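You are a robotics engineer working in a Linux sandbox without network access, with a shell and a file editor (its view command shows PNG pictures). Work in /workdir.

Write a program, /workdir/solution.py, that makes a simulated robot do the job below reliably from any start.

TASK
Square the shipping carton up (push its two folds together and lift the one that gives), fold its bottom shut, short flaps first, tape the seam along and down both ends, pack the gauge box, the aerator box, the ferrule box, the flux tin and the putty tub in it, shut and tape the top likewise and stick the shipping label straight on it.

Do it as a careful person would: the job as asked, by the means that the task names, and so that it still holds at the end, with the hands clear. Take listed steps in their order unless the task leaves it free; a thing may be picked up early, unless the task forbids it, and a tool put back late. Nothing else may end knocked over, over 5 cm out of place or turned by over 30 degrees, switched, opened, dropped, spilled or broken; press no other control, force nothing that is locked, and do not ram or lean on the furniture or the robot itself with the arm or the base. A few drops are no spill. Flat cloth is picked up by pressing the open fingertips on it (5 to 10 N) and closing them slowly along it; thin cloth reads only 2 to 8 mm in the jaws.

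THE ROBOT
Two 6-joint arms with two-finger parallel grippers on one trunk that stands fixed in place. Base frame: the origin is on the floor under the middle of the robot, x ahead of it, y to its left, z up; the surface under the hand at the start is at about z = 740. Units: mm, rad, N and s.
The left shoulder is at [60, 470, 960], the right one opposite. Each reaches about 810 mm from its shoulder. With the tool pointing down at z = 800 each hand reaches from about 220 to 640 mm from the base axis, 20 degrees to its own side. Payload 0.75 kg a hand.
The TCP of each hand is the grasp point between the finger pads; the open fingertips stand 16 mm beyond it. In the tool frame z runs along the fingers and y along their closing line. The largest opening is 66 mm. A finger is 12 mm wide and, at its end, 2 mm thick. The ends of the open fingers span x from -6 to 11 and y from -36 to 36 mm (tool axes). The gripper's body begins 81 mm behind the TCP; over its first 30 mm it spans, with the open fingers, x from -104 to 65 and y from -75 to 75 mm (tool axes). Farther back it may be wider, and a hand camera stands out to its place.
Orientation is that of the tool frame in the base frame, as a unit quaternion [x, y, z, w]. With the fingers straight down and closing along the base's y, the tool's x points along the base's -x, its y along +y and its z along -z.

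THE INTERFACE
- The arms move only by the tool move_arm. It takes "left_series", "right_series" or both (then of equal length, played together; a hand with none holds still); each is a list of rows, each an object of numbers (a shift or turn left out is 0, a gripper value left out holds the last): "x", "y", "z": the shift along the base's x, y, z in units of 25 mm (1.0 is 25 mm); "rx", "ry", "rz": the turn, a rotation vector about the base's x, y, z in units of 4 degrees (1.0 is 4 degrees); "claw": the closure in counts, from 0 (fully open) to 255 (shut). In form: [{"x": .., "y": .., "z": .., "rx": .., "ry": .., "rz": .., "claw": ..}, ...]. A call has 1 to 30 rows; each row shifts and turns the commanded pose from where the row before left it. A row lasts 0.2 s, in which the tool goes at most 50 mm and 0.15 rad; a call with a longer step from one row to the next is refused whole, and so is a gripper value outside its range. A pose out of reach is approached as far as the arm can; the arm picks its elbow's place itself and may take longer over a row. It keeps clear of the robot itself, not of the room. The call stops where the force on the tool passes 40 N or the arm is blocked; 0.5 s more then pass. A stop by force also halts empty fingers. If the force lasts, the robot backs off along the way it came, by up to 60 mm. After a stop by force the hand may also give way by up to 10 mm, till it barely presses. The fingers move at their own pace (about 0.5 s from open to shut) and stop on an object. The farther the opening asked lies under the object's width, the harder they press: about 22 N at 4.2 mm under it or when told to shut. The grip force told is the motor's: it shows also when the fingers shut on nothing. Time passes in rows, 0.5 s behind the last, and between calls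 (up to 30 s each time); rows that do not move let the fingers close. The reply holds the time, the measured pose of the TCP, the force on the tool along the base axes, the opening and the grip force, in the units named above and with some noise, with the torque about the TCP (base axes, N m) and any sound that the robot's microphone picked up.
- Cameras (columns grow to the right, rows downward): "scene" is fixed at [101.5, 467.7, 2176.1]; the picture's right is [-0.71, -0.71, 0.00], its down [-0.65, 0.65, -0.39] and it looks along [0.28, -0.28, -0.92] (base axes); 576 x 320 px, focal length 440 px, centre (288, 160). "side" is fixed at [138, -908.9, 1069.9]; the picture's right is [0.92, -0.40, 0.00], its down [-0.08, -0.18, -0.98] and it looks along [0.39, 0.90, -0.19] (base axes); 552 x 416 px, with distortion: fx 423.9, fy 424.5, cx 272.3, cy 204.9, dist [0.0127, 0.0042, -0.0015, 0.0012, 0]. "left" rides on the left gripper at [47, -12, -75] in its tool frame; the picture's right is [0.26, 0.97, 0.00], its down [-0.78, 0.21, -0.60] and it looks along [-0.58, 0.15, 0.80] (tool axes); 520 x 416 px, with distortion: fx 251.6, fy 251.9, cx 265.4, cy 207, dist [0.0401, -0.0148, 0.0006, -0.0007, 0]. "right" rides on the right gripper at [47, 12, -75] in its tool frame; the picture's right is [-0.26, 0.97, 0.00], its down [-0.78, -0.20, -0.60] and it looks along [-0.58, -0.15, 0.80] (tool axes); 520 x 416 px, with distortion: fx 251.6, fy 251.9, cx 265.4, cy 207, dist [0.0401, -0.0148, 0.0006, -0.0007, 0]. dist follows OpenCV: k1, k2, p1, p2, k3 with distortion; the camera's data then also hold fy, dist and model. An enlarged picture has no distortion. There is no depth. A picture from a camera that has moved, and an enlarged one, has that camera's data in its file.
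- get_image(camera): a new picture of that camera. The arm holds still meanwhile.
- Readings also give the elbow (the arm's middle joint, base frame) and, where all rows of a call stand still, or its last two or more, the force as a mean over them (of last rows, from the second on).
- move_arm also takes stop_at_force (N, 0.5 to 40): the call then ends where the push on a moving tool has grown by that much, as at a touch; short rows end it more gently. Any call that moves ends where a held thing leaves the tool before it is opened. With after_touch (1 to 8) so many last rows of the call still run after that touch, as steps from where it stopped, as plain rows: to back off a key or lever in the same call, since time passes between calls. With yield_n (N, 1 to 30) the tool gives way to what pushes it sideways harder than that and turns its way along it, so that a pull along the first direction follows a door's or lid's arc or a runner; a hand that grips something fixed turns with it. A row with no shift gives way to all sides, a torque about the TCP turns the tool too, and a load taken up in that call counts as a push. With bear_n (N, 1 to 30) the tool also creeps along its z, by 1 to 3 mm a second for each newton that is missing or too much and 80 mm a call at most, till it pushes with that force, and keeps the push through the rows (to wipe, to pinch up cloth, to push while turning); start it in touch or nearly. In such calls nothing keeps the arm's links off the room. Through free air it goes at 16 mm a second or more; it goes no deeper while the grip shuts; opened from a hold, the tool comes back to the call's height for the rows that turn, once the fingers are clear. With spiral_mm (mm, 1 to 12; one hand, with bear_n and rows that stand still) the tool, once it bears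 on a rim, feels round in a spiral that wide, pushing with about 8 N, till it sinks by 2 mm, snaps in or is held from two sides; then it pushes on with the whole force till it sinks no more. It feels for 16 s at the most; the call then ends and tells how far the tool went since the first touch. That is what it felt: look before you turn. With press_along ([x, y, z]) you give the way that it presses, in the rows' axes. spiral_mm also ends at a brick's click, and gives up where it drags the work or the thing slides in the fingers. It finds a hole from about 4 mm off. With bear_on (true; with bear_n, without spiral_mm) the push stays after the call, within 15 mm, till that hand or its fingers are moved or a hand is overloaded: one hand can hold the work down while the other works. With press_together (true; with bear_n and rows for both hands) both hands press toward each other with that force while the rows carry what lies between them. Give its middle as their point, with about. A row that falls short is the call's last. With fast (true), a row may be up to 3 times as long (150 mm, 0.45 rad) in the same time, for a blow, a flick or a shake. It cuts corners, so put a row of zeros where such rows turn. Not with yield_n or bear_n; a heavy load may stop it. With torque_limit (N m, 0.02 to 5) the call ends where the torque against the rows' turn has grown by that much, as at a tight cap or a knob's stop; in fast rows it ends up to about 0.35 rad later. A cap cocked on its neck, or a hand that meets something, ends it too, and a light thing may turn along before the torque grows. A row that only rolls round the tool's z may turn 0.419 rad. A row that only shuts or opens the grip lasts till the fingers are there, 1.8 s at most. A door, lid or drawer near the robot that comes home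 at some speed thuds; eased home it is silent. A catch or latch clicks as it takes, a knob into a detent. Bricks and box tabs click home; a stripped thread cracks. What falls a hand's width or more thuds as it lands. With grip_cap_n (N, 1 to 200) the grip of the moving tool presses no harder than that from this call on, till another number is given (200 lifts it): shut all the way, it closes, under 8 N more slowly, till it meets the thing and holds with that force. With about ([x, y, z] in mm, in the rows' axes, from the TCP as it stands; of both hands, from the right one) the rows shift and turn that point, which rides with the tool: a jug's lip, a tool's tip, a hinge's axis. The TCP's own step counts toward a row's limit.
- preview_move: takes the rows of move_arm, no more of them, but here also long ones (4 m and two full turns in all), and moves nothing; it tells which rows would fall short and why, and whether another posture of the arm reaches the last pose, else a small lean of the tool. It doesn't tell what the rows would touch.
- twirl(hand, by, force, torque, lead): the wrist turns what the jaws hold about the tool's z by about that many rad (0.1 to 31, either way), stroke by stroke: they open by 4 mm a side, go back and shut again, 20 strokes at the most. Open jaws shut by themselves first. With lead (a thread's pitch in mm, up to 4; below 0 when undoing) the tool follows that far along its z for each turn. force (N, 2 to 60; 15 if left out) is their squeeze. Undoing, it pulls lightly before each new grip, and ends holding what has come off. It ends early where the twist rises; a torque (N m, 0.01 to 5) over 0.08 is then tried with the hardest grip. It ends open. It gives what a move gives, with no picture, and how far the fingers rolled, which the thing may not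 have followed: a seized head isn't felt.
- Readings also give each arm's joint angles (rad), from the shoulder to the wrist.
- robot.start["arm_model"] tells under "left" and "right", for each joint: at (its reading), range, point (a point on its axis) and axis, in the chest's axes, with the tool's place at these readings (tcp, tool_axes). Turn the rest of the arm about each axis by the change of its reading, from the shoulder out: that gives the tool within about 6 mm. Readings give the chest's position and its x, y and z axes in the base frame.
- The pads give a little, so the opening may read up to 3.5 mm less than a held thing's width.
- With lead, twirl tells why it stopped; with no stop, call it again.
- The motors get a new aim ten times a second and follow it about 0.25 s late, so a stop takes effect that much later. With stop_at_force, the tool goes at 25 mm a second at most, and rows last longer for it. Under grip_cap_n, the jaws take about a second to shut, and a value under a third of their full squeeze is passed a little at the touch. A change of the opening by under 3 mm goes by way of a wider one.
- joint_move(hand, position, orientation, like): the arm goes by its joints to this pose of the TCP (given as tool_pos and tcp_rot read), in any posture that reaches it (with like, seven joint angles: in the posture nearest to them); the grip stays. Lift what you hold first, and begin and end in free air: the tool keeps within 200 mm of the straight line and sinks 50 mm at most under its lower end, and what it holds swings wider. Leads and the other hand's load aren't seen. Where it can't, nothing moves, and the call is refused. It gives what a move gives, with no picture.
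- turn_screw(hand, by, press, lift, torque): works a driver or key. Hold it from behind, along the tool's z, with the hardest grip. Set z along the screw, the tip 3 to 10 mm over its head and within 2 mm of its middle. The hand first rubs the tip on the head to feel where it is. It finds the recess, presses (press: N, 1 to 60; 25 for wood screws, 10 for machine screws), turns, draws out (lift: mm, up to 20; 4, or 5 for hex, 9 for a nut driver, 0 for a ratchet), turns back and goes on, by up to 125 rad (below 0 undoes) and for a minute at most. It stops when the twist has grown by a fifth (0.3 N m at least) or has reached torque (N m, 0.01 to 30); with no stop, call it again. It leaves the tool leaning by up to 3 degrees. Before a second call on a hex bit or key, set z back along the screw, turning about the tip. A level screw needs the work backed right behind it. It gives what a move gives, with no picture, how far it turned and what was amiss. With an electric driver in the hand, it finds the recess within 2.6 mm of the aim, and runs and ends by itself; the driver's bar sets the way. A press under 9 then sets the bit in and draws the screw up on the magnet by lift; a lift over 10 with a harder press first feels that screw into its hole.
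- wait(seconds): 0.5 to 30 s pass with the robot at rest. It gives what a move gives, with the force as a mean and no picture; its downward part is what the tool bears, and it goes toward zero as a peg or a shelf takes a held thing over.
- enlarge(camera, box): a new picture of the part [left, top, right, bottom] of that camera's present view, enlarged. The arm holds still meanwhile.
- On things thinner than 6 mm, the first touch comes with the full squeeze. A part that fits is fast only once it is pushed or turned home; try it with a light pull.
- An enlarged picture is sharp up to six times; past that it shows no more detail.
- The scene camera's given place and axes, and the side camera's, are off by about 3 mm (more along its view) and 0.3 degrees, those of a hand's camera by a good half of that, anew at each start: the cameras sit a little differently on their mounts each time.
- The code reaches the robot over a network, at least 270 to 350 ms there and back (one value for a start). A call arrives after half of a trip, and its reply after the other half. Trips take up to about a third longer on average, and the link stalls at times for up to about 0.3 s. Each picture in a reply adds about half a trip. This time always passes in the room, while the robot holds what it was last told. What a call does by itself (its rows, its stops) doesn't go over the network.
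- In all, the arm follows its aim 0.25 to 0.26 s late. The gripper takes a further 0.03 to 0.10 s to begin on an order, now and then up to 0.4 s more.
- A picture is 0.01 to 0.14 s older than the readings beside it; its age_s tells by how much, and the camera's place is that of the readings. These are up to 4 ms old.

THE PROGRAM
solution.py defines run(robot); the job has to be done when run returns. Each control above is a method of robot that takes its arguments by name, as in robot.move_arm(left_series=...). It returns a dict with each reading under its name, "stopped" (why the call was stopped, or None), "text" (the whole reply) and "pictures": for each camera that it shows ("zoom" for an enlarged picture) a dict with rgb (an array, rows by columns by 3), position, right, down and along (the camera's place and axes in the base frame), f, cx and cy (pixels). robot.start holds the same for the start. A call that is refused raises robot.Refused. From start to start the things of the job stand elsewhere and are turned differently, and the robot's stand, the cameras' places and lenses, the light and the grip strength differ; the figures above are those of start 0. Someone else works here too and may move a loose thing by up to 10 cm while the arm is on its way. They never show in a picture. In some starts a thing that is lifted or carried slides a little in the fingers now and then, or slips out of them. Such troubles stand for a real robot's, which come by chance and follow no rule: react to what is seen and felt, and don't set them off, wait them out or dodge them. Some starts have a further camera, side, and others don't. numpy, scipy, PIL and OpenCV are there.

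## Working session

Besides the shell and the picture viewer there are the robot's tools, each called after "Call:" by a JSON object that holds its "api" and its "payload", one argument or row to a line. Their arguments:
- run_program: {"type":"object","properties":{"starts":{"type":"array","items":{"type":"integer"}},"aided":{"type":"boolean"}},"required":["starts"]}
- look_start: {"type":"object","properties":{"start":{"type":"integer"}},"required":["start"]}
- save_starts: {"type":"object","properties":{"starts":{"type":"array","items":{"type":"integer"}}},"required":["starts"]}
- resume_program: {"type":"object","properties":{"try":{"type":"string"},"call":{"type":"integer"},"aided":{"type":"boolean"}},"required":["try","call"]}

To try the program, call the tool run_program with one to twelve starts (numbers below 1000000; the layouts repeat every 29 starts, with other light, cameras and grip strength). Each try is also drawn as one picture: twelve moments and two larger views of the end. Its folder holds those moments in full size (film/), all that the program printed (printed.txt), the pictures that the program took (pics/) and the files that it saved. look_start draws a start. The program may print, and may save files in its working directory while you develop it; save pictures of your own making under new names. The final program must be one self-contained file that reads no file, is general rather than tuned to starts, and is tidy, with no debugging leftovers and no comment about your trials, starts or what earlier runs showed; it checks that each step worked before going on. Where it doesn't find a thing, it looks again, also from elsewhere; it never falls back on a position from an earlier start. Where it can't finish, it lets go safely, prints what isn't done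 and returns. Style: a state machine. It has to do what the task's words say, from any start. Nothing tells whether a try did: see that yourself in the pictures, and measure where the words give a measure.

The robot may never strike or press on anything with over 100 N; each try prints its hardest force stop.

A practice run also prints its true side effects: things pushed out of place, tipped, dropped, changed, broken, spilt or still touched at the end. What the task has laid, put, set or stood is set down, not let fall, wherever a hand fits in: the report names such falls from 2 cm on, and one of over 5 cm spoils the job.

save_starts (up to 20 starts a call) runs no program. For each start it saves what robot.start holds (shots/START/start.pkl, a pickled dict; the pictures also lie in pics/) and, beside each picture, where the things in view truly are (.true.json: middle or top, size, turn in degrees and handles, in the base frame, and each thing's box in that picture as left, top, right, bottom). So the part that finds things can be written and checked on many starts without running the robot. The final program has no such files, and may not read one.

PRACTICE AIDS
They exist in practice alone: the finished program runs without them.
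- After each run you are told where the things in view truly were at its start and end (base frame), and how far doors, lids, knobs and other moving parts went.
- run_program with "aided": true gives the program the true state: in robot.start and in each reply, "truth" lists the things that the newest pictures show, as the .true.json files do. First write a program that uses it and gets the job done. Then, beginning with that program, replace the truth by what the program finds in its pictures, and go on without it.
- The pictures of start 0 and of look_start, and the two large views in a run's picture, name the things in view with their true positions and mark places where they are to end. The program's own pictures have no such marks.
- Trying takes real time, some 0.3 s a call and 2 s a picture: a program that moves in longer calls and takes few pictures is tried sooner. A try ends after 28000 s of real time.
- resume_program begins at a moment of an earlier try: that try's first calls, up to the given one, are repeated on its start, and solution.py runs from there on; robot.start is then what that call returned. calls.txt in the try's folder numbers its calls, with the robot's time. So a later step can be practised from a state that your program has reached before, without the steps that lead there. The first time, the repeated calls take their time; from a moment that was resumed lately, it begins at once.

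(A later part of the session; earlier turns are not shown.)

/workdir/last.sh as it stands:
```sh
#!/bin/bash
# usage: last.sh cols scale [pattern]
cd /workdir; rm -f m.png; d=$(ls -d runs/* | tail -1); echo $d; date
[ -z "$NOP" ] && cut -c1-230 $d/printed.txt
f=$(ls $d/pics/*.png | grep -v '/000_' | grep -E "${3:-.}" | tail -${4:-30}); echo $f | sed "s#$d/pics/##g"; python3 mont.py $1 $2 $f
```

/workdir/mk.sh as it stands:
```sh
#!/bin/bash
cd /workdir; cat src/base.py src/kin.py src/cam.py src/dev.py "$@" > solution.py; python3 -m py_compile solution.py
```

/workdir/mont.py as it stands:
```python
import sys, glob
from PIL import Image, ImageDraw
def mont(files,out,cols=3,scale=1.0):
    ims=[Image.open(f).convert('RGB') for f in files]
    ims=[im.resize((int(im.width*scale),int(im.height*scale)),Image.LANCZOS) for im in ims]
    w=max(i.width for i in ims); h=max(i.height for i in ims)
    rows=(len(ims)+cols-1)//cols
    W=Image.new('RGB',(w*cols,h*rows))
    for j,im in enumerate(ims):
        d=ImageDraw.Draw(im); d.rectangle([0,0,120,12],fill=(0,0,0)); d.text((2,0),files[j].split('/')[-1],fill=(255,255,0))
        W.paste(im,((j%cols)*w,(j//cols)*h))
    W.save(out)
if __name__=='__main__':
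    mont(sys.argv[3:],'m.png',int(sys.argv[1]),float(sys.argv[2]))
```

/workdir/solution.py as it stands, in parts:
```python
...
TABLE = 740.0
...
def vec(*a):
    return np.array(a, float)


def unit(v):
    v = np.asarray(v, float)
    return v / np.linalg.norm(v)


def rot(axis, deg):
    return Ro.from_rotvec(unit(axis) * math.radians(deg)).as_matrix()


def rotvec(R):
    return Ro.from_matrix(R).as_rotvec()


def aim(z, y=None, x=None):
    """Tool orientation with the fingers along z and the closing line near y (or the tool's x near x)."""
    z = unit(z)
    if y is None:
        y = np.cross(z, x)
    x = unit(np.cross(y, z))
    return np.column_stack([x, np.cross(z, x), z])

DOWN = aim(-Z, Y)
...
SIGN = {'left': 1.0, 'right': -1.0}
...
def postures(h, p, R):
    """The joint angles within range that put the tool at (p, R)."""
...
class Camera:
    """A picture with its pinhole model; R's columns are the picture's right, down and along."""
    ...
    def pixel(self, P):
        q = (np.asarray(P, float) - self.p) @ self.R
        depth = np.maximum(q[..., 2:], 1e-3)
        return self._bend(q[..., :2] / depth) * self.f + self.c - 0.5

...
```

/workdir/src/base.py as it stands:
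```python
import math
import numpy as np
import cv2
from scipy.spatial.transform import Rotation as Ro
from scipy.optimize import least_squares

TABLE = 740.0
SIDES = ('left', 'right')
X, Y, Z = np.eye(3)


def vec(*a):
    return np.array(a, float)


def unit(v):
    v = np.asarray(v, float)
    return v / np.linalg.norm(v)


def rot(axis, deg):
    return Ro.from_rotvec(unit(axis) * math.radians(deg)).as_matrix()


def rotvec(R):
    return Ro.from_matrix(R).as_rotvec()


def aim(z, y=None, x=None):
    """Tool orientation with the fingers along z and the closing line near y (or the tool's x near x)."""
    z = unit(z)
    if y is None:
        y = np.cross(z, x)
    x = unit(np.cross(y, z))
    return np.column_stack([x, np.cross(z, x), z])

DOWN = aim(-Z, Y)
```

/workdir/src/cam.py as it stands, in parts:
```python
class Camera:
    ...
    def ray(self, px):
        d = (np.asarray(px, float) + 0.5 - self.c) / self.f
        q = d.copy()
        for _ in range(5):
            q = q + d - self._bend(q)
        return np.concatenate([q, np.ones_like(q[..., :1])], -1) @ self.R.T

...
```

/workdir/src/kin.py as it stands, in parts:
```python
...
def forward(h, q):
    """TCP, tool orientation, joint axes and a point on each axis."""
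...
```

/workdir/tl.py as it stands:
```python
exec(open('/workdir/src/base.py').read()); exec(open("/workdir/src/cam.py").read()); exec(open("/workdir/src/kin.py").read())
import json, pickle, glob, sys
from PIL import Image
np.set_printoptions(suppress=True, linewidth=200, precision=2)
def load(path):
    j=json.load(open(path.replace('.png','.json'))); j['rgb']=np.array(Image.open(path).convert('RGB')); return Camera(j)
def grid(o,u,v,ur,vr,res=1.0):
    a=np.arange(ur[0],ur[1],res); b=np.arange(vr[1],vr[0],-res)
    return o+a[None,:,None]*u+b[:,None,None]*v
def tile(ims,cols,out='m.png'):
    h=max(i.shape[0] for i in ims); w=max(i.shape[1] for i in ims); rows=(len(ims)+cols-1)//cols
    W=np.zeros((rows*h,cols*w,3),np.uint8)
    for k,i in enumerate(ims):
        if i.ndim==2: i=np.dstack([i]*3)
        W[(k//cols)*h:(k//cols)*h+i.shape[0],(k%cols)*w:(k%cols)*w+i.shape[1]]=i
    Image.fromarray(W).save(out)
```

```bash
cd /workdir; cat /tmp/bash_jobs.1000/5b9facfdf998/stdout; kill -- -$(cat /tmp/bash_jobs.1000/5b9facfdf998/pid); cat > t4.py <<'E'
import os; os.environ['OMP_NUM_THREADS']='1'; os.environ['OPENBLAS_NUM_THREADS']='1'
from tl import *
import copy
def resid(k,q,P,N):
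    d=k.ray(q); W=k.p+d*((P[:,2]-k.p[2])/d[:,2])[:,None]
    return ((W-P)*N).sum(1)
def grav(h,q):
    P,R,A,O=forward(h,q); el=O[2]; w=O[3]
    ms=[(0.8,(O[0]+el)/2,1),(0.9,(el+w)/2,2),(0.9,w+R[:,2]*90,5)]
    return np.array([sum(m*A[i]@np.cross(c-O[i],-Z)*9.81e-3 for m,c,j in ms if j>=i) for i in range(6)])
def info(d):
    cam,obs,q,P,R,dp,w=d
    def f(e):
        D=Ro.from_rotvec(e[3:]).as_matrix(); k=copy.copy(cam); k.p=P+e[:3]+D@(cam.p-P); k.R=D@cam.R; return resid(k,*obs)
    e=np.r_[dp,w]; st=np.array([.1]*3+[3e-4]*3)
    J=np.column_stack([(f(e+np.eye(6)[i]*st[i])-f(e))/st[i] for i in range(6)])/np.sqrt(len(obs[0]))
    return np.linalg.cholesky(J.T@J).T,e
def cols(h,d,mode):
    cam,obs,q,P,R=d[:5]; _,_,A,O=forward(h,q); g=grav(h,q); Jv=np.cross(A,P-O); r=math.radians(1)
    J=np.hstack([Jv,A]).T*r; C=[]; Z3=np.zeros((3,3))
    for m in mode:
        if m=='q': C.append(J)
        if m=='qrot': C.append(np.vstack([0*J[:3],J[3:]]))
        if m=='qpos': C.append(np.vstack([J[:3],0*J[3:]]))
        if m=='sag': C.append((J*g)[:,1:5])
        if m=='lash': C.append((J*np.tanh(g/0.05))[:,1:5])
        if m=='tcp': C.append(np.vstack([R,Z3]))
        if m=='base': C.append(np.vstack([np.eye(3),Z3]))
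        if m=='trot': C.append(np.vstack([Z3,R*r]))
        if m=='brot': C.append(np.vstack([Z3,np.eye(3)*r]))
    return np.hstack(C)
for run in sorted(glob.glob('runs/008*')):
  data=pickle.load(open(run+'/cal.pkl','rb'))
  for h in SIDES:
    print(run,h); I=[info(d) for d in data[h]]
    for mode in (('q','tcp'),('q','tcp','base','trot'),('qrot','tcp','base'),('qrot','qpos','tcp'),('q','sag','tcp','trot'),('q','lash','tcp','trot')):
        A=np.vstack([L@cols(h,d,mode) for d,(L,e) in zip(data[h],I)]); y=np.concatenate([L@e for L,e in I])
        x=np.linalg.solve(A.T@A+0.01*np.eye(A.shape[1]),A.T@y)
        print('  ',' '.join(mode),'rms %.2f'%np.sqrt(((A@x-y)**2).sum()/len(I)),x.round(1))
E
timeout 100 python3 t4.py
```

```text
{'left': 18, 'right': 18}
{'left': 18, 'right': 18}
{'left': 18, 'right': 18}
runs/008_start15 left
   q tcp rms 0.71 [-0.5 -0.5  0.4  1.3 -0.2  4.1 -0.5 -0.5 -0.1]
   q tcp base trot rms 0.51 [-0.2 -0.4  0.4  1.4 -0.2  1.8 -0.  -1.3 -0.7  3.8  2.   0.8 -0.1 -0.1 -2.6]
   qrot tcp base rms 0.89 [-0.3  0.   0.   2.  -0.2  3.8 -0.7 -1.   0.   3.3  3.2  2.6]
   qrot qpos tcp rms 0.46 [-0.1  0.   0.   1.5 -0.2  4.3 -0.6 -0.3  0.2  1.3 -0.1  0.  -0.4 -0.7 -0.7]
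   q sag tcp trot rms 0.60 [-0.5 -0.7  0.8  1.4 -0.2  1.4  0.  -0.1 -0.   0.1 -0.2 -1.3  0.2 -0.2 -0.1 -2.7]
   q lash tcp trot rms 0.62 [-0.5 -0.2  0.2  1.4 -0.2  1.3 -0.2  0.2 -0.  -0.  -0.  -1.3 -0.  -0.2 -0.1 -2.8]
runs/008_start15 right
   q tcp rms 1.25 [ 1.5  0.6 -0.7 -2.2 -1.4  3.1  1.1 -1.7 -2.7]
   q tcp base trot rms 0.76 [ 1.3 -0.2 -0.6 -2.2 -1.4  0.6  1.3 -0.6 -0.1 -4.1 -0.1 -4.2  0.3 -0.1  2.3]
   qrot tcp base rms 2.46 [ 1.5 -0.3 -0.3 -3.  -2.4  3.7  1.2 -2.7 -4.4 -3.5 10.  -2.7]
   qrot qpos tcp rms 0.91 [ 1.6 -0.3 -0.3 -2.  -1.7  3.   1.4  0.5 -0.4 -2.4 -1.  -2.7  1.3 -1.7 -3.1]
   q sag tcp trot rms 0.90 [ 1.5  0.3 -0.7 -2.2 -1.4  0.8 -0.   0.1  0.7  0.2  1.1 -0.8 -0.5  0.2 -0.   2.3]
   q lash tcp trot rms 0.90 [ 1.5  0.  -0.2 -2.2 -1.4  0.1  0.  -0.2  0.2  0.1  1.1 -0.8 -0.5  0.2 -0.1  3. ]
runs/008_start18 left
   q tcp rms 2.23 [ 1.3  0.7 -1.2 -4.6  1.5 -0.5 -3.7 -1.3  3. ]
   q tcp base trot rms 0.63 [ 1.3  0.2 -0.3 -4.7  1.6  0.9 -2.4 -0.5 -1.1  3.8 -7.2 -2.   0.  -0.1  1.3]
   qrot tcp base rms 3.03 [ 2.6 -0.5 -0.5 -6.4  2.5  1.9 -3.2 -0.2 -1.  -0.6 -7.9 -4.4]
   qrot qpos tcp rms 1.90 [ 0.9  0.1  0.1 -4.4  1.8 -0.8  1.6  0.9 -1.7 -5.4  1.1  6.4 -3.6 -1.6  1.9]
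   q sag tcp trot rms 1.04 [ 1.4  1.7 -1.4 -4.8  1.5  2.3 -0.1 -0.  -0.3  0.1 -3.5 -0.8  3.3  0.  -0.1  2.7]
   q lash tcp trot rms 2.10 [ 1.3  0.4 -0.6 -4.6  1.4  5.5  0.4 -0.6 -0.   0.1 -3.   0.5  2.8  0.4 -0.2  6.1]
runs/008_start18 right
   q tcp rms 0.84 [-1.1 -0.1 -0.4  2.   1.3 -0.9  1.8  2.2  0.6]
   q tcp base trot rms 0.44 [-0.4  0.1 -0.3  2.   1.3 -0.8  1.9  1.7 -1.   6.1 -3.3  1.1 -0.3  0.   0.4]
   qrot tcp base rms 1.30 [-0.8 -0.3 -0.3  2.8  1.9 -1.2  1.7  3.  -0.3  5.  -4.7  2. ]
   qrot qpos tcp rms 0.68 [-0.8 -0.2 -0.2  2.3  1.4 -0.8 -1.1 -0.  -0.5  1.7  1.1 -0.6  1.7  2.3  0.2]
   q sag tcp trot rms 0.73 [-1.1  0.1 -0.4  2.   1.3 -1.2 -0.  -0.  -0.2 -0.   1.3  1.4 -0.2 -0.2  0.1  0.3]
   q lash tcp trot rms 0.74 [-1.1 -0.  -0.2  2.   1.3 -0.9 -0.  -0.2 -0.1  0.   1.2  1.3 -0.3 -0.2  0.2 -0. ]
runs/008_start7 left
   q tcp rms 0.58 [ 0.2  0.1 -0.2 -0.3 -0.2 -1.3  1.4  2.   2.5]
   q tcp base trot rms 0.38 [ 0.4  0.2 -0.2 -0.3 -0.2 -0.6  0.5  1.6  1.6  1.6  0.8  0.6 -0.   0.2  0.6]
   qrot tcp base rms 0.65 [ 0.4 -0.1 -0.1 -0.3 -0.3 -1.1  1.5  2.1  1.7  0.4 -1.9 -0.1]
   qrot qpos tcp rms 0.52 [ 0.4 -0.  -0.  -0.2 -0.2 -1.2  0.2  0.1 -0.3 -0.2 -0.3  0.7  1.5  1.9  2.3]
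   q sag tcp trot rms 0.42 [ 0.2  0.1 -0.2 -0.3 -0.2 -0.4  0.  -0.  -0.   0.   0.4  1.6  2.  -0.1  0.2  0.9]
   q lash tcp trot rms 0.42 [ 0.2  0.1 -0.1 -0.3 -0.2 -0.3  0.1 -0.1 -0.  -0.   0.4  1.6  1.8 -0.1  0.2  1. ]
runs/008_start7 right
   q tcp rms 1.03 [ 0.   0.1 -0.5  1.1 -0.1  2.1  1.8  1.7 -1.4]
   q tcp base trot rms 0.73 [ 0.  -0.2 -0.5  1.1 -0.1 -0.2  1.7 -0.1 -0.4 -1.3 -1.5 -2.3 -0.4  0.   2.1]
   qrot tcp base rms 1.21 [-0.  -0.3 -0.3  1.6 -0.3  1.6  1.7  2.5 -0.5 -0.   0.3  1.7]
   qrot qpos tcp rms 0.85 [ 0.2 -0.2 -0.2  1.4 -0.2  2.  -0.1  0.1 -0.4  0.7 -0.1 -0.7  1.9  2.  -1.4]
   q sag tcp trot rms 0.75 [ 0.  -0.4 -0.3  1.1 -0.2  0.3  0.  -0.   0.4  0.3  1.8 -0.1 -0.1 -0.4  0.   1.5]
   q lash tcp trot rms 0.85 [ 0.   0.  -0.2  1.1 -0.1  0.5  0.  -0.2  0.1  0.   2.1  0.  -0.8 -0.4 -0.1  1.4]
```

```bash
cd /workdir
cat > src/dev.py <<'E'

import json, pickle
np.set_printoptions(suppress=True, linewidth=200, precision=2)
CAL = {
 (465, 8): {'left': [1.3, .2, -.3, -4.7, 1.6, -.4, -2.4, -.5, -1.1, 3.8, -7.2, -2], 'right': [-.4, .1, -.3, 2, 1.3, -.4, 1.9, 1.7, -1, 6.1, -3.3, 1.1]},
 (475, 35): {'left': [.4, .2, -.2, -.3, -.2, -1.2, .5, 1.6, 1.6, 1.6, .8, .6], 'right': [0, -.2, -.5, 1.1, -.1, 1.9, 1.7, -.1, -.4, -1.3, -1.5, -2.3]},
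 (488, -7): {'left': [-.2, -.4, .4, 1.4, -.2, 4.4, 0, -1.3, -.7, 3.8, 2, .8], 'right': [1.3, -.2, -.6, -2.2, -1.4, 2.9, 1.3, -.6, -.1, -4.1, -.1, -4.2]}}
class Bot:
    def __init__(s, robot, key=None):
        s.robot = robot; s.cams = dict(robot.start.get('pictures') or {}); s.n = 0; s.truth = {}; s.r = {}; s.log = []
        s.read(robot.start); s.cmd = {h: s.raw(h) for h in SIDES}
        s.key = key or tuple(int(v) for v in s.truth['shipping carton']['centre'][:2])
        s.cal = {h: np.array(CAL[s.key][h], float) for h in SIDES}
        s.goal = {h: s.pose(h) for h in SIDES}; s.bias = {h: np.zeros(3) for h in SIDES}
    def read(s, r):
        if 'left_tool_pos' in r or 'right_tool_pos' in r:
            s.r.update({k: v for k, v in r.items() if k != 'pictures'})
        for t in r.get('truth') or []: s.truth[t['name']] = t
        return r
    def call(s, name, **k):
        s.n += 1
        return s.read(getattr(s.robot, name)(**k))
    def q(s, h): return np.array(s.r[h + '_joint angles'])[[0, 1, 3, 4, 5, 6]]
    def raw(s, h):
        return np.array(s.r[h + '_tool_pos'], float), Ro.from_quat(s.r[h + '_tcp_rot']).as_matrix()
    def fix(s, h, q):
        c = s.cal[h]; p0, R0 = forward(h, q)[:2]; p1, R1 = forward(h, q + np.radians(c[:6]))[:2]
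        return p1 + R1 @ c[6:9] + c[9:12] - p0, R1 @ R0.T
    def pose(s, h):
        p, R = s.raw(h); d, D = s.fix(h, s.q(h)); return p + d, D @ R
    def reading(s, h, p, R, q):
        c = s.cal[h]; qs = postures(h, p - R @ c[6:9] - c[9:12], R)
        if qs:
            k = min(qs, key=lambda k: np.abs(k - q).sum()) - np.radians(c[:6])
            if np.abs(k - q).max() > 0.7: print('JUMP', h, p, q, k)
            q = k
        else: print('UNREACH', h, p, q)
        d, D = s.fix(h, q)
        return p - d, D.T @ R, q
    def path(s, paths, step=35, turn=7, claw=None, still=0, **opt):
        m = max(len(v) for v in paths.values()); dense = {h: [] for h in paths}
        cur = {h: s.goal[h] for h in paths}
        for i in range(m):
            nxt = {h: (np.array(v[min(i, len(v) - 1)][0], float), v[min(i, len(v) - 1)][1]) for h, v in paths.items()}
            n = max(max(math.ceil(np.linalg.norm(nxt[h][0] - cur[h][0]) / step), math.ceil(np.degrees(np.linalg.norm(rotvec(nxt[h][1] @ cur[h][1].T))) / turn), 1) for h in paths)
            for h in paths:
                w = rotvec(nxt[h][1] @ cur[h][1].T)
                dense[h] += [(cur[h][0] + (nxt[h][0] - cur[h][0]) * k / n, Ro.from_rotvec(w * k / n).as_matrix() @ cur[h][1]) for k in range(1, n + 1)]
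            cur = nxt
        series = {}; end = {}; qq = {}
        for h in paths:
            q = s.q(h); a = s.cmd[h]; series[h] = []; qq[h] = [q]
            for p, R in dense[h]:
                p, R, q = s.reading(h, p + s.bias[h], R, q); qq[h].append(q)
                dp = (p - a[0]) / 25; dr = np.degrees(rotvec(R @ a[1].T)) / 4
                dp = dp * min(1, 1.98 / (np.linalg.norm(dp) + 1e-9)); dr = dr * min(1, 2.13 / (np.linalg.norm(dr) + 1e-9))
                series[h].append(dict(x=dp[0], y=dp[1], z=dp[2], rx=dr[0], ry=dr[1], rz=dr[2])); a = (a[0] + dp * 25, Ro.from_rotvec(np.radians(dr * 4)).as_matrix() @ a[1])
            end[h] = a
            series[h] += [dict() for _ in range(still)]
            if claw is not None and h in claw: series[h][0]['claw'] = claw[h]
        N = len(next(iter(series.values())))
        for i in range(0, N, 30):
            r = s.call('move_arm', **{h + '_series': [{k: float(x) for k, x in w.items()} for w in v[i:i + 30]] for h, v in series.items()}, **opt)
            if r['stopped']:
                print('STOP', r['stopped'])
                for h in paths: s.sync(h)
                return r
        s.cmd.update(end); s.goal.update(cur)
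        for h in paths: s.log.append((h, s.cmd[h], s.raw(h), s.q(h), qq[h], s.r[h + '_contact_force']))
        return r
    def sync(s, h):
        s.cmd[h] = s.raw(h); s.goal[h] = s.pose(h); s.bias[h] = np.zeros(3); s.log.append((h, None))
    def go(s, h, p=None, R=None, **k):
        return s.path({h: [(s.goal[h][0] if p is None else p, s.goal[h][1] if R is None else R)]}, **k)
    def by(s, h, d, **k):
        return s.go(h, s.goal[h][0] + np.array(d, float), **k)
    def settle(s, hands=SIDES, n=2, tol=1.5):
        for _ in range(n):
            e = {h: s.goal[h][0] - s.pose(h)[0] for h in hands}
            if max(np.linalg.norm(v) for v in e.values()) < tol: break
            for h in hands: s.bias[h] = s.bias[h] + e[h]
            s.path({h: [s.goal[h]] for h in hands}, still=1)
    def jump(s, h, p, R, k=0, near=None):
        qs = postures(h, p, R); q = qs[k] if near is None else min(qs, key=lambda k: np.abs(k - near).sum())
        pr, Rr, q = s.reading(h, p, R, q)
        r = s.call('joint_move', hand=h, position=pr.tolist(), orientation=Ro.from_matrix(Rr).as_quat().tolist(), like=np.insert(q, 2, 0).tolist())
        s.cmd[h] = (pr, Rr); s.goal[h] = (p, R); s.bias[h] = np.zeros(3); s.log.append((h, None))
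        if r['stopped']: print('STOP', r['stopped']); s.sync(h)
    def claw(s, h, c, **k):
        return s.call('move_arm', **{h + '_series': [dict(claw=c), {}, {}]}, **k)
    def show(s, tag, hands=SIDES):
        for h in hands:
            p, R = s.pose(h)
            print(f"[{s.n}] {tag} {h[0]} p{p.round(0)} e{(p - s.goal[h][0]).round(0)} r{np.degrees(rotvec(R @ s.goal[h][1].T)).round(0)} F{np.round(s.r[h + '_contact_force'])} w{s.r[h + '_gripper_width']}")
        extra = [l for l in s.r['text'].split('\n') if not any(l.startswith(k) for k in ('left', 'right', 't:', 'chest', 'stop'))]
        if extra: print('    ', extra)
    def pic(s, cam):
        p = s.call('get_image', camera=cam)['pictures'][cam]; s.cams[cam] = p; return p
    def zoom(s, cam, box):
        return s.call('enlarge', camera=cam, box=[float(b) for b in box])['pictures']['zoom']
    def zp(s, cam, P, w):
        if cam not in s.cams: s.pic(cam)
        k = Camera(s.cams[cam]); c = k.pixel(P); hh = w * k.h / k.w
        x = min(max(c[0] - w / 2, 0), k.w - w); y = min(max(c[1] - hh / 2, 0), k.h - hh)
        return s.zoom(cam, (x, y, x + w, y + hh))
    def carton(s):
        ab = lambda k: ''.join(w[0] for w in k.split()[2:4])
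        print('   ', ' '.join(f"{ab(k)}={t['now']:.0f}" for k, t in sorted(s.truth.items()) if 'now' in t), [s.truth.get('shipping carton', {}).get(k) for k in ('centre', 'yaw', 'tilt')])
    def save(s): pickle.dump(s.log, open('log.pkl', 'wb'))
def frame(b):
    t = b.truth['shipping carton']; yaw = math.radians(t['yaw']); u = vec(math.cos(yaw), math.sin(yaw), 0)
    return vec(*t['centre'][:2], TABLE), u, np.cross(Z, u)
def tip(p, R, d=16): return (p - R[:, 2] * d, R)
E
cat > exp/e4.py <<'E'
def square(b, over):
    o, u, v = frame(b)
    RL = aim(-Z * math.sin(1.0) + u * math.cos(1.0), x=-u); RR = aim(-Z * math.sin(.75) - u * math.cos(.75), x=u)
    pl = o - 128 * u; pr = o + 305 * u
    b.path({'left': [tip(pl + 150 * Z, RL)], 'right': [tip(pr + 150 * Z, RR)]})
    b.path({'left': [tip(pl + 25 * Z, RL)], 'right': [tip(pr + 25 * Z, RR)]}); b.settle(); b.show('above')
    b.path({'left': [tip(pl + 5 * Z, RL)], 'right': [tip(pr + 6 * Z, RR)]}, step=8, still=1); b.show('down'); b.zp('side', o + 85 * u + 50 * Z, 330)
    b.go('right', *tip(o + 270 * u + 6 * Z, RR), step=5, still=1); b.show('push'); b.zp('side', o + 85 * u + 50 * Z, 330); b.carton()
    H = o + 120 * u
    arc = lambda a, r=140: tip(H + r * (u * math.cos(math.radians(a)) + Z * math.sin(math.radians(a))), RR)
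    for a0, a1 in ((3, 15), (15, 45), (45, 90), (90, over)):
        b.path({'right': [arc(a) for a in np.linspace(a0, a1, 5)[1:]]}, step=10, still=1); b.show(f'arc{a1}'); b.zp('side', o + 85 * u + 50 * Z, 330); b.carton()
    b.path({'right': [arc(a) for a in np.linspace(over, 45, 8)[1:]]}, step=10, still=1); b.zp('side', o + 85 * u + 50 * Z, 330); b.carton()
    b.call('wait', seconds=15); b.zp('side', o + 85 * u + 50 * Z, 330); b.carton()
def gun(b):
    h = 'right'; b.go(h, vec(330, -470, 1000), DOWN); b.pic('right'); t = b.truth['red tape gun']; print(t)
    H = np.array(t['handles'][0]); g = vec(math.cos(math.radians(10)), math.sin(math.radians(10)), 0)
    R = aim(-Z * math.sin(1.0) + g * math.cos(1.0), x=-g); P = H + 35 * g - 3 * Z
    b.go(h, P - R[:, 2] * 70, R); b.settle([h]); b.go(h, P, step=10); b.settle([h]); b.show('at', [h])
    b.claw(h, 255); b.show('shut', [h]); print(b.r['right_finger_force']); b.zp('side', H + 80 * g + 50 * Z, 300)
    b.by(h, (0, 0, 120), step=10, still=3); b.show('lifted', [h]); print(b.r['right_torque']); b.zp('side', H + 80 * g + 100 * Z, 300); print(b.truth['red tape gun'])
    b.call('wait', seconds=10); b.zp('side', H + 80 * g + 100 * Z, 300); print(b.truth['red tape gun']); b.pic('right')
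    b.go(h, vec(400, -400, 1000), rot(g, 90) @ R, turn=4, step=15, still=3); b.show('rolled', [h]); print(b.r['right_torque']); b.zp('side', vec(480, -400, 1000), 400); print(b.truth['red tape gun'])
    b.call('wait', seconds=10); b.zp('side', vec(480, -400, 1000), 400); print(b.truth['red tape gun']); b.pic('right')
def run(robot):
    b = Bot(robot)
    if b.key == (465, 8): square(b, 115)
    elif b.key == (475, 35): gun(b)
    else:
        print({k: v for k, v in robot.start['pictures']['side'].items() if k != 'rgb'})
        h = 'right'; P = vec(400, -400, 900); d = P - robot.start['pictures']['side']['position']; d[2] = 0; d = unit(d)
        for y, c in ((d, 0), (np.cross(d, Z), 0), (np.cross(d, Z), 255)):
            R = aim(-Z, y if y[1] > 0 else -y)
            b.go(h, P, R, claw={h: c}, still=3); b.settle([h]); print(b.pose(h), b.r['right_gripper_width']); b.zp('side', P + 70 * Z, 260)
        rng = np.random.default_rng(0)
        for k in range(40):
            b.path({h: [(vec(rng.uniform(300, 480), SIGN[h] * rng.uniform(170, 400), rng.uniform(900, 1100)), rot(rng.normal(size=3), 25) @ rot(X, -20 * SIGN[h]) @ DOWN)] for h in SIDES})
    b.save()
E
./mk.sh exp/e4.py
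```

```text
(no output)
```

Call:
{"api": "run_program", "payload": {
  "starts": [18,7,15],
  "aided": true
}}

```text
start 18: the program ran to its end; ended at 50 s after 20 calls; force stops 2, the hardest at 40 N; side effects: sold carton left is still touched; picture: runs/009_start18/film.png
truly, at the start (base frame, mm): shipping carton middle [465.0, 8.0, 742.0], turned -96.0 degrees; gauge box middle [347.0, 232.0, 758.0], turned -14.0 degrees; shipping carton inside top [420.0, 13.0, 828.0], turned -96.0 degrees; aerator box middle [398.0, 384.0, 755.0], turned -115.0 degrees; ferrule box middle [450.0, 286.0, 754.0], turned 101.0 degrees; flux tin middle [625.0, 279.0, 752.0], turned -6.0 degrees; putty tub middle [608.0, 358.0, 759.0], turned -124.0 degrees; shipping label middle [695.0, -375.0, 815.0], turned -90.0 degrees; shipping carton back bottom flap middle [353.0, -151.0, 752.0], turned to 0.0 degrees (shut 90.0, open 0.0); shipping carton right bottom flap middle [353.0, -186.0, 745.0], turned to -0.0 degrees (shut 90.0, open 0.0); shipping carton front bottom flap middle [371.0, 18.0, 742.0], turned to 0.0 degrees (shut 90.0, open 0.0); shipping carton left bottom flap middle [379.0, 53.0, 749.0], turned to 0.0 degrees (shut 90.0, open 0.0); shipping carton back wall middle [446.0, -161.0, 752.0], turned to 178.0 degrees (shut 90.0, open 0.0); shipping carton right wall middle [442.0, -196.0, 745.0], turned to 2.0 degrees (shut 90.0, open 0.0); shipping carton left wall middle [468.0, 43.0, 749.0], turned to 2.0 degrees (shut 90.0, open 0.0); shipping carton back top flap middle [539.0, -171.0, 752.0], turned to 0.0 degrees (shut 90.0, open 0.0)
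truly, at the end (base frame, mm): shipping carton middle [497.0, 75.0, 742.0], turned -104.0 degrees; gauge box middle [347.0, 232.0, 758.0], turned -14.0 degrees; shipping carton inside top [453.0, 85.0, 828.0], turned -104.0 degrees; aerator box middle [398.0, 384.0, 755.0], turned -115.0 degrees; ferrule box middle [450.0, 286.0, 754.0], turned 101.0 degrees; flux tin middle [625.0, 279.0, 752.0], turned -6.0 degrees; putty tub middle [608.0, 358.0, 759.0], turned -124.0 degrees; shipping label middle [695.0, -375.0, 815.0], turned -90.0 degrees; shipping carton left wall middle [507.0, 115.0, 777.0], turned to 21.9 degrees (shut 90.0, open 0.0); shipping carton left bottom flap middle [420.0, 137.0, 777.0], turned to 0.0 degrees (shut 90.0, open 0.0); shipping carton right wall middle [449.0, -119.0, 774.0], turned to 21.9 degrees (shut 90.0, open 0.0); shipping carton left top flap middle [594.0, 93.0, 777.0], turned to 0.0 degrees (shut 90.0, open 0.0); shipping carton right top flap middle [536.0, -141.0, 774.0], turned to -0.0 degrees (shut 90.0, open 0.0); shipping carton back wall middle [459.0, -78.0, 809.0], turned to 158.1 degrees (shut 90.0, open 0.0); shipping carton front bottom flap middle [406.0, 97.0, 743.0], turned to 1.1 degrees (shut 90.0, open 0.0); shipping carton right bottom flap middle [361.0, -97.0, 773.0], turned to -0.0 degrees (shut 90.0, open 0.0)
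truly, parts that move: shipping carton back bottom flap turns from 90 (shut) to 0 (open) degrees: 0 at the start, 0 to 0 on the way, 0 at the end; shipping carton right bottom flap turns from 90 (shut) to 0 (open) degrees: -0 at the start, -0 to -0 on the way, -0 at the end; shipping carton front bottom flap turns from 90 (shut) to 0 (open) degrees: 0 at the start, 0 to 1.1 on the way, 1.1 at the end; shipping carton left bottom flap turns from 90 (shut) to 0 (open) degrees: 0 at the start, 0 to 0 on the way, 0 at the end; shipping carton back wall turns from 90 (shut) to 0 (open) degrees: 178 at the start, 98.8 to 178 on the way, 158.1 at the end; shipping carton right wall turns from 90 (shut) to 0 (open) degrees: 2 at the start, 2 to 81.2 on the way, 21.9 at the end; shipping carton left wall turns from 90 (shut) to 0 (open) degrees: 2 at the start, 2 to 81.2 on the way, 21.9 at the end; shipping carton back top flap turns from 90 (shut) to 0 (open) degrees: 0 at the start, 0 to 0 on the way, 0 at the end
[4] above l p[478. 144. 778.] e[-1.  0. -1.] r[-0.  1. -1.] F[-2.  0.  4.] w66.0
[4] above r p[ 432. -308.  775.] e[ 0. -1. -1.] r[0. 2. 1.] F[-7. -0.  3.] w65.8
[5] down l p[477. 145. 760.] e[-2.  1.  2.] r[-1.  1. -1.] F[-8.  5. 10.] w64.7
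[5] down r p[ 432. -308.  759.] e[ 0. -1.  2.] r[1. 2. 2.] F[-10.  -2.  12.] w64.7
[7] push l p[477. 145. 760.] e[-2.  1.  2.] r[-1.  2. -1.] F[-9.  6. 10.] w64.6
[7] push r p[ 447. -294.  759.] e[ 11. -22.   2.] r[ 1.  1. -1.] F[ -7. -14.  15.] w65.6
    bb=0 bt=0 bw=178 fb=0 lb=0 lt=0 lw=2 rb=-0 rt=-0 rw=2 [[466.0, 13.0, 742.0], -97.0, 0]
[9] arc15 l p[482. 150. 760.] e[2. 6. 2.] r[-1.  1. -0.] F[-7.  7. 10.] w66.0
[9] arc15 r p[ 444. -280.  774.] e[  7. -22. -13.] r[-1.  2. -1.] F[ 2. -8. -6.] w66.0
    bb=0 bt=0 bw=178 fb=0 lb=0 lt=0 lw=2 rb=-0 rt=-0 rw=2 [[471.0, 24.0, 746.0], -98.0, 2]
[11] arc45 l p[490. 161. 760.] e[10. 17.  1.] r[-1.  1.  1.] F[ 1. 10. 11.] w66.0
[11] arc45 r p[ 457. -262.  836.] e[ 16. -40. -14.] r[-1.  2. -2.] F[ -2. -18.  -3.] w65.8
    bb=0 bt=0 bw=178 fb=0 lb=0 lt=0 lw=2 rb=-0 rt=-0 rw=2 [[481.0, 36.0, 764.0], -98.0, 11]
STOP stopped in row 8 (right hand): the force on the tool passed its limit at 40 N (the readings are from after the stop); the commanded pose is now the measured one
[13] arc90 l p[499. 176. 761.] e[20. 32.  3.] r[-0.  1.  2.] F[1. 1. 2.] w66.0
[13] arc90 r p[ 466. -213.  871.] e[0. 0. 0.] r[0. 0. 0.] F[ 2. -2.  2.] w65.9
    bb=0 bt=0 bw=139 fb=0 lb=0 lt=0 lw=41 rb=-0 rt=-0 rw=41 [[488.0, 46.0, 744.0], -99.0, 1]
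STOP stopped in row 18 (right hand): the force on the tool passed its limit at 40 N (the readings are from after the stop); the commanded pose is now the measured one
[15] arc115 l p[519. 209. 761.] e[39. 65.  3.] r[-0.  1.  6.] F[ 1.  1. -1.] w66.0
[15] arc115 r p[489. -88. 924.] e[0. 0. 0.] r[0. 0. 0.] F[4. 2. 0.] w65.9
    bb=0 bt=0 bw=99 fb=0 lb=0 lt=0 lw=81 rb=-0 rt=-0 rw=81 [[505.0, 73.0, 742.0], -101.0, 0]
    bb=0 bt=0 bw=158 fb=1 lb=0 lt=0 lw=22 rb=-0 rt=-0 rw=22 [[497.0, 75.0, 742.0], -104.0, 0]
    bb=0 bt=0 bw=158 fb=1 lb=0 lt=0 lw=22 rb=-0 rt=-0 rw=22 [[497.0, 75.0, 742.0], -104.0, 0]

start 7: the program ran to its end; ended at 52 s after 20 calls; force stops 0; side effects: sold gun is still touched; picture: runs/009_start7/film.png
truly, at the start (base frame, mm): shipping carton middle [475.0, 35.0, 742.0], turned -90.0 degrees; gauge box middle [387.0, 424.0, 758.0], turned 47.0 degrees; shipping carton inside top [430.0, 35.0, 828.0], turned -90.0 degrees; aerator box middle [664.0, 185.0, 755.0], turned -111.0 degrees; ferrule box middle [496.0, 188.0, 754.0], turned 176.0 degrees; flux tin middle [501.0, 453.0, 752.0], turned 144.0 degrees; putty tub middle [329.0, 314.0, 759.0], turned 79.0 degrees; shipping label middle [695.0, -325.0, 815.0], turned -90.0 degrees; shipping carton back bottom flap middle [381.0, -135.0, 752.0], turned to 0.0 degrees (shut 90.0, open 0.0); shipping carton front bottom flap middle [381.0, 35.0, 742.0], turned to 0.0 degrees (shut 90.0, open 0.0); shipping carton left bottom flap middle [385.0, 70.0, 749.0], turned to 0.0 degrees (shut 90.0, open 0.0); shipping carton back wall middle [475.0, -135.0, 752.0], turned to 178.0 degrees (shut 90.0, open 0.0); shipping carton left wall middle [475.0, 70.0, 749.0],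 turned to 2.0 degrees (shut 90.0, open 0.0); shipping carton back top flap middle [569.0, -135.0, 752.0], turned to 0.0 degrees (shut 90.0, open 0.0); shipping carton front top flap middle [569.0, 35.0, 742.0], turned to 0.0 degrees (shut 90.0, open 0.0); shipping carton left top flap middle [565.0, 70.0, 749.0], turned to 0.0 degrees (shut 90.0, open 0.0)
truly, at the end (base frame, mm): shipping carton middle [475.0, 35.0, 742.0], turned -90.0 degrees; gauge box middle [387.0, 424.0, 758.0], turned 47.0 degrees; shipping carton inside top [430.0, 35.0, 828.0], turned -90.0 degrees; aerator box middle [664.0, 185.0, 755.0], turned -111.0 degrees; ferrule box middle [496.0, 188.0, 754.0], turned 176.0 degrees; flux tin middle [501.0, 453.0, 752.0], turned 144.0 degrees; putty tub middle [329.0, 314.0, 759.0], turned 79.0 degrees; shipping label middle [695.0, -325.0, 815.0], turned -90.0 degrees; red tape gun middle [467.0, -392.0, 1012.0], turned 13.0 degrees; shipping carton left bottom flap middle [385.0, 70.0, 749.0], turned to 0.0 degrees (shut 90.0, open 0.0); shipping carton back bottom flap middle [381.0, -135.0, 752.0], turned to 0.0 degrees (shut 90.0, open 0.0); shipping carton left wall middle [475.0, 70.0, 749.0], turned to 2.0 degrees (shut 90.0, open 0.0); shipping carton back wall middle [475.0, -135.0, 752.0], turned to 178.0 degrees (shut 90.0, open 0.0); shipping carton front bottom flap middle [381.0, 35.0, 742.0], turned to 0.0 degrees (shut 90.0, open 0.0); label feeder middle [721.0, -325.0, 777.0], turned -90.0 degrees; shipping carton back top flap middle [569.0, -135.0, 752.0], turned to 0.0 degrees (shut 90.0, open 0.0)
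truly, parts that move: shipping carton back bottom flap turns from 90 (shut) to 0 (open) degrees: 0 at the start, 0 to 0 on the way, 0 at the end; shipping carton front bottom flap turns from 90 (shut) to 0 (open) degrees: 0 at the start, 0 to 0 on the way, 0 at the end; shipping carton left bottom flap turns from 90 (shut) to 0 (open) degrees: 0 at the start, 0 to 0 on the way, 0 at the end; shipping carton back wall turns from 90 (shut) to 0 (open) degrees: 178 at the start, 178 to 178 on the way, 178 at the end; shipping carton left wall turns from 90 (shut) to 0 (open) degrees: 2 at the start, 2 to 2 on the way, 2 at the end; shipping carton back top flap turns from 90 (shut) to 0 (open) degrees: 0 at the start, 0 to 0 on the way, 0 at the end; shipping carton front top flap turns from 90 (shut) to 0 (open) degrees: 0 at the start, 0 to 0 on the way, 0 at the end; shipping carton left top flap turns from 90 (shut) to 0 (open) degrees: 0 at the start, 0 to 0 on the way, 0 at the end
{'name': 'red tape gun', 'centre': [494.0, -441.0, 769.0], 'size': [307.0, 125.0, 58.0], 'yaw': 10.0, 'tilt': 0, 'foot_top_z': [740.0, 798.0], 'handles': [[405.0, -474.0, 769.0]]}
JUMP right [ 402.22 -474.49  824.9 ] [-0.07 -0.04  2.48  0.39  0.27 -0.61] [-0.09  0.09  2.52  1.67  0.14 -1.95]
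[8] at r p[ 439. -467.  764.] e[-1.  1. -2.] r[1. 1. 1.] F[-1. -0. -3.] w66.0
[9] shut r p[ 439. -467.  764.] e[-0.  1. -2.] r[1. 1. 1.] F[-1.  1.  0.] w21.8
33.0
[11] lifted r p[ 434. -465.  872.] e[ -5.   3. -14.] r[1. 3. 1.] F[  2.   1. -11.] w21.8
[-0.21, 0.23, 0.0]
{'name': 'red tape gun', 'centre': [490.0, -437.0, 870.0], 'size': [307.0, 125.0, 58.0], 'yaw': 12.0, 'tilt': 7, 'foot_top_z': [822.0, 919.0], 'handles': [[403.0, -473.0, 882.0]]}
{'name': 'red tape gun', 'centre': [493.0, -437.0, 874.0], 'size': [307.0, 125.0, 58.0], 'yaw': 12.0, 'tilt': 7, 'foot_top_z': [827.0, 921.0], 'handles': [[405.0, -473.0, 884.0]]}
[16] rolled r p[ 406. -400.  998.] e[ 6.  0. -2.] r[ 1.  1. -1.] F[ 0. -1. -0.] w21.8
[-0.26, 0.46, 0.01]
{'name': 'red tape gun', 'centre': [467.0, -393.0, 1013.0], 'size': [307.0, 125.0, 58.0], 'yaw': 13.0, 'tilt': 90, 'foot_top_z': [948.0, 1078.0], 'handles': [[376.0, -414.0, 997.0]]}
{'name': 'red tape gun', 'centre': [467.0, -392.0, 1012.0], 'size': [307.0, 125.0, 58.0], 'yaw': 13.0, 'tilt': 90, 'foot_top_z': [947.0, 1077.0], 'handles': [[375.0, -413.0, 997.0]]}

start 15: the program ran to its end; ended at 106 s after 49 calls; force stops 0; side effects: none; picture: runs/009_start15/film.png
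truly, at the start (base frame, mm): shipping carton middle [488.0, -7.0, 742.0], turned -87.0 degrees; gauge box middle [335.0, 358.0, 758.0], turned 168.0 degrees; shipping carton inside top [443.0, -10.0, 828.0], turned -87.0 degrees; aerator box middle [601.0, 275.0, 755.0], turned -17.0 degrees; ferrule box middle [498.0, 234.0, 754.0], turned 122.0 degrees; flux tin middle [503.0, 367.0, 752.0], turned -37.0 degrees; putty tub middle [379.0, 246.0, 759.0], turned 8.0 degrees; shipping label middle [698.0, -391.0, 815.0], turned -83.0 degrees; shipping carton front bottom flap middle [394.0, -12.0, 742.0], turned to 0.0 degrees (shut 90.0, open 0.0); shipping carton left bottom flap middle [396.0, 23.0, 749.0], turned to 0.0 degrees (shut 90.0, open 0.0); shipping carton back bottom flap middle [402.0, -182.0, 752.0], turned to 0.0 degrees (shut 90.0, open 0.0); shipping carton left wall middle [486.0, 28.0, 749.0], turned to 2.0 degrees (shut 90.0, open 0.0); shipping carton right bottom flap middle [408.0, -217.0, 745.0], turned to -0.0 degrees (shut 90.0, open 0.0); shipping carton back wall middle [496.0, -177.0, 752.0], turned to 178.0 degrees (shut 90.0, open 0.0); shipping carton right wall middle [498.0, -212.0, 745.0], turned to 2.0 degrees (shut 90.0, open 0.0); shipping carton left top flap middle [576.0, 32.0, 749.0], turned to 0.0 degrees (shut 90.0, open 0.0)
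truly, at the end (base frame, mm): shipping carton middle [488.0, -7.0, 742.0], turned -87.0 degrees; gauge box middle [335.0, 358.0, 758.0], turned 168.0 degrees; shipping carton inside top [443.0, -10.0, 828.0], turned -87.0 degrees; aerator box middle [601.0, 275.0, 755.0], turned -17.0 degrees; ferrule box middle [498.0, 234.0, 754.0], turned 122.0 degrees; flux tin middle [503.0, 367.0, 752.0], turned -37.0 degrees; putty tub middle [379.0, 246.0, 759.0], turned 8.0 degrees; shipping label middle [698.0, -391.0, 815.0], turned -83.0 degrees; shipping carton back bottom flap middle [402.0, -182.0, 752.0], turned to 0.0 degrees (shut 90.0, open 0.0); shipping carton right bottom flap middle [408.0, -217.0, 745.0], turned to -0.0 degrees (shut 90.0, open 0.0); shipping carton back wall middle [496.0, -177.0, 752.0], turned to 178.0 degrees (shut 90.0, open 0.0); shipping carton right wall middle [498.0, -212.0, 745.0], turned to 2.0 degrees (shut 90.0, open 0.0); shipping carton right top flap middle [588.0, -208.0, 745.0], turned to -0.0 degrees (shut 90.0, open 0.0); shipping carton back top flap middle [590.0, -173.0, 752.0], turned to 0.0 degrees (shut 90.0, open 0.0); shipping carton front bottom flap middle [394.0, -12.0, 742.0], turned to 0.0 degrees (shut 90.0, open 0.0); red tape gun middle [444.0, -491.0, 769.0], turned 10.0 degrees
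truly, parts that move: shipping carton front bottom flap turns from 90 (shut) to 0 (open) degrees: 0 at the start, 0 to 0 on the way, 0 at the end; shipping carton left bottom flap turns from 90 (shut) to 0 (open) degrees: 0 at the start, 0 to 0 on the way, 0 at the end; shipping carton back bottom flap turns from 90 (shut) to 0 (open) degrees: 0 at the start, 0 to 0 on the way, 0 at the end; shipping carton left wall turns from 90 (shut) to 0 (open) degrees: 2 at the start, 2 to 2 on the way, 2 at the end; shipping carton right bottom flap turns from 90 (shut) to 0 (open) degrees: -0 at the start, -0 to -0 on the way, -0 at the end; shipping carton back wall turns from 90 (shut) to 0 (open) degrees: 178 at the start, 178 to 178 on the way, 178 at the end; shipping carton right wall turns from 90 (shut) to 0 (open) degrees: 2 at the start, 2 to 2 on the way, 2 at the end; shipping carton left top flap turns from 90 (shut) to 0 (open) degrees: 0 at the start, 0 to 0 on the way, 0 at the end
{'position': array([  90.8, -931.8, 1135.6]), 'right': array([ 0.87, -0.49,  0.  ]), 'down': array([-0.13, -0.23, -0.97]), 'along': array([ 0.47,  0.84, -0.26]), 'f': 511.7, 'cx': 272.3, 'cy': 204.9, 'fy': 512.3, 'dist': array([ 0.01,  0.  , -0.  ,  0.  ,  0.  ]), 'model': 'radial', 'age_s': 0.1}
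(array([ 399.59, -399.59,  899.53]), array([[-0.86,  0.5 ,  0.01],
       [ 0.5 ,  0.86,  0.01],
       [-0.01,  0.01, -1.  ]])) 66.0
(array([ 400.02, -399.35,  900.52]), array([[-0.51, -0.86, -0.03],
       [-0.86,  0.51,  0.02],
       [-0.  ,  0.04, -1.  ]])) 66.0
(array([ 401.03, -400.27,  900.33]), array([[-0.51, -0.86, -0.03],
       [-0.86,  0.5 ,  0.02],
       [-0.  ,  0.04, -1.  ]])) 0.0
```

```bash
cd /workdir; python3 mont.py 4 0.8 $(ls runs/009_start18/pics/*zoom.png) $(ls runs/009_start7/pics/*zoom.png | sed -n '1p;3p;5p')  $(ls runs/009_start7/pics/*right.png | tail -1)
```

```text
(no output)
```

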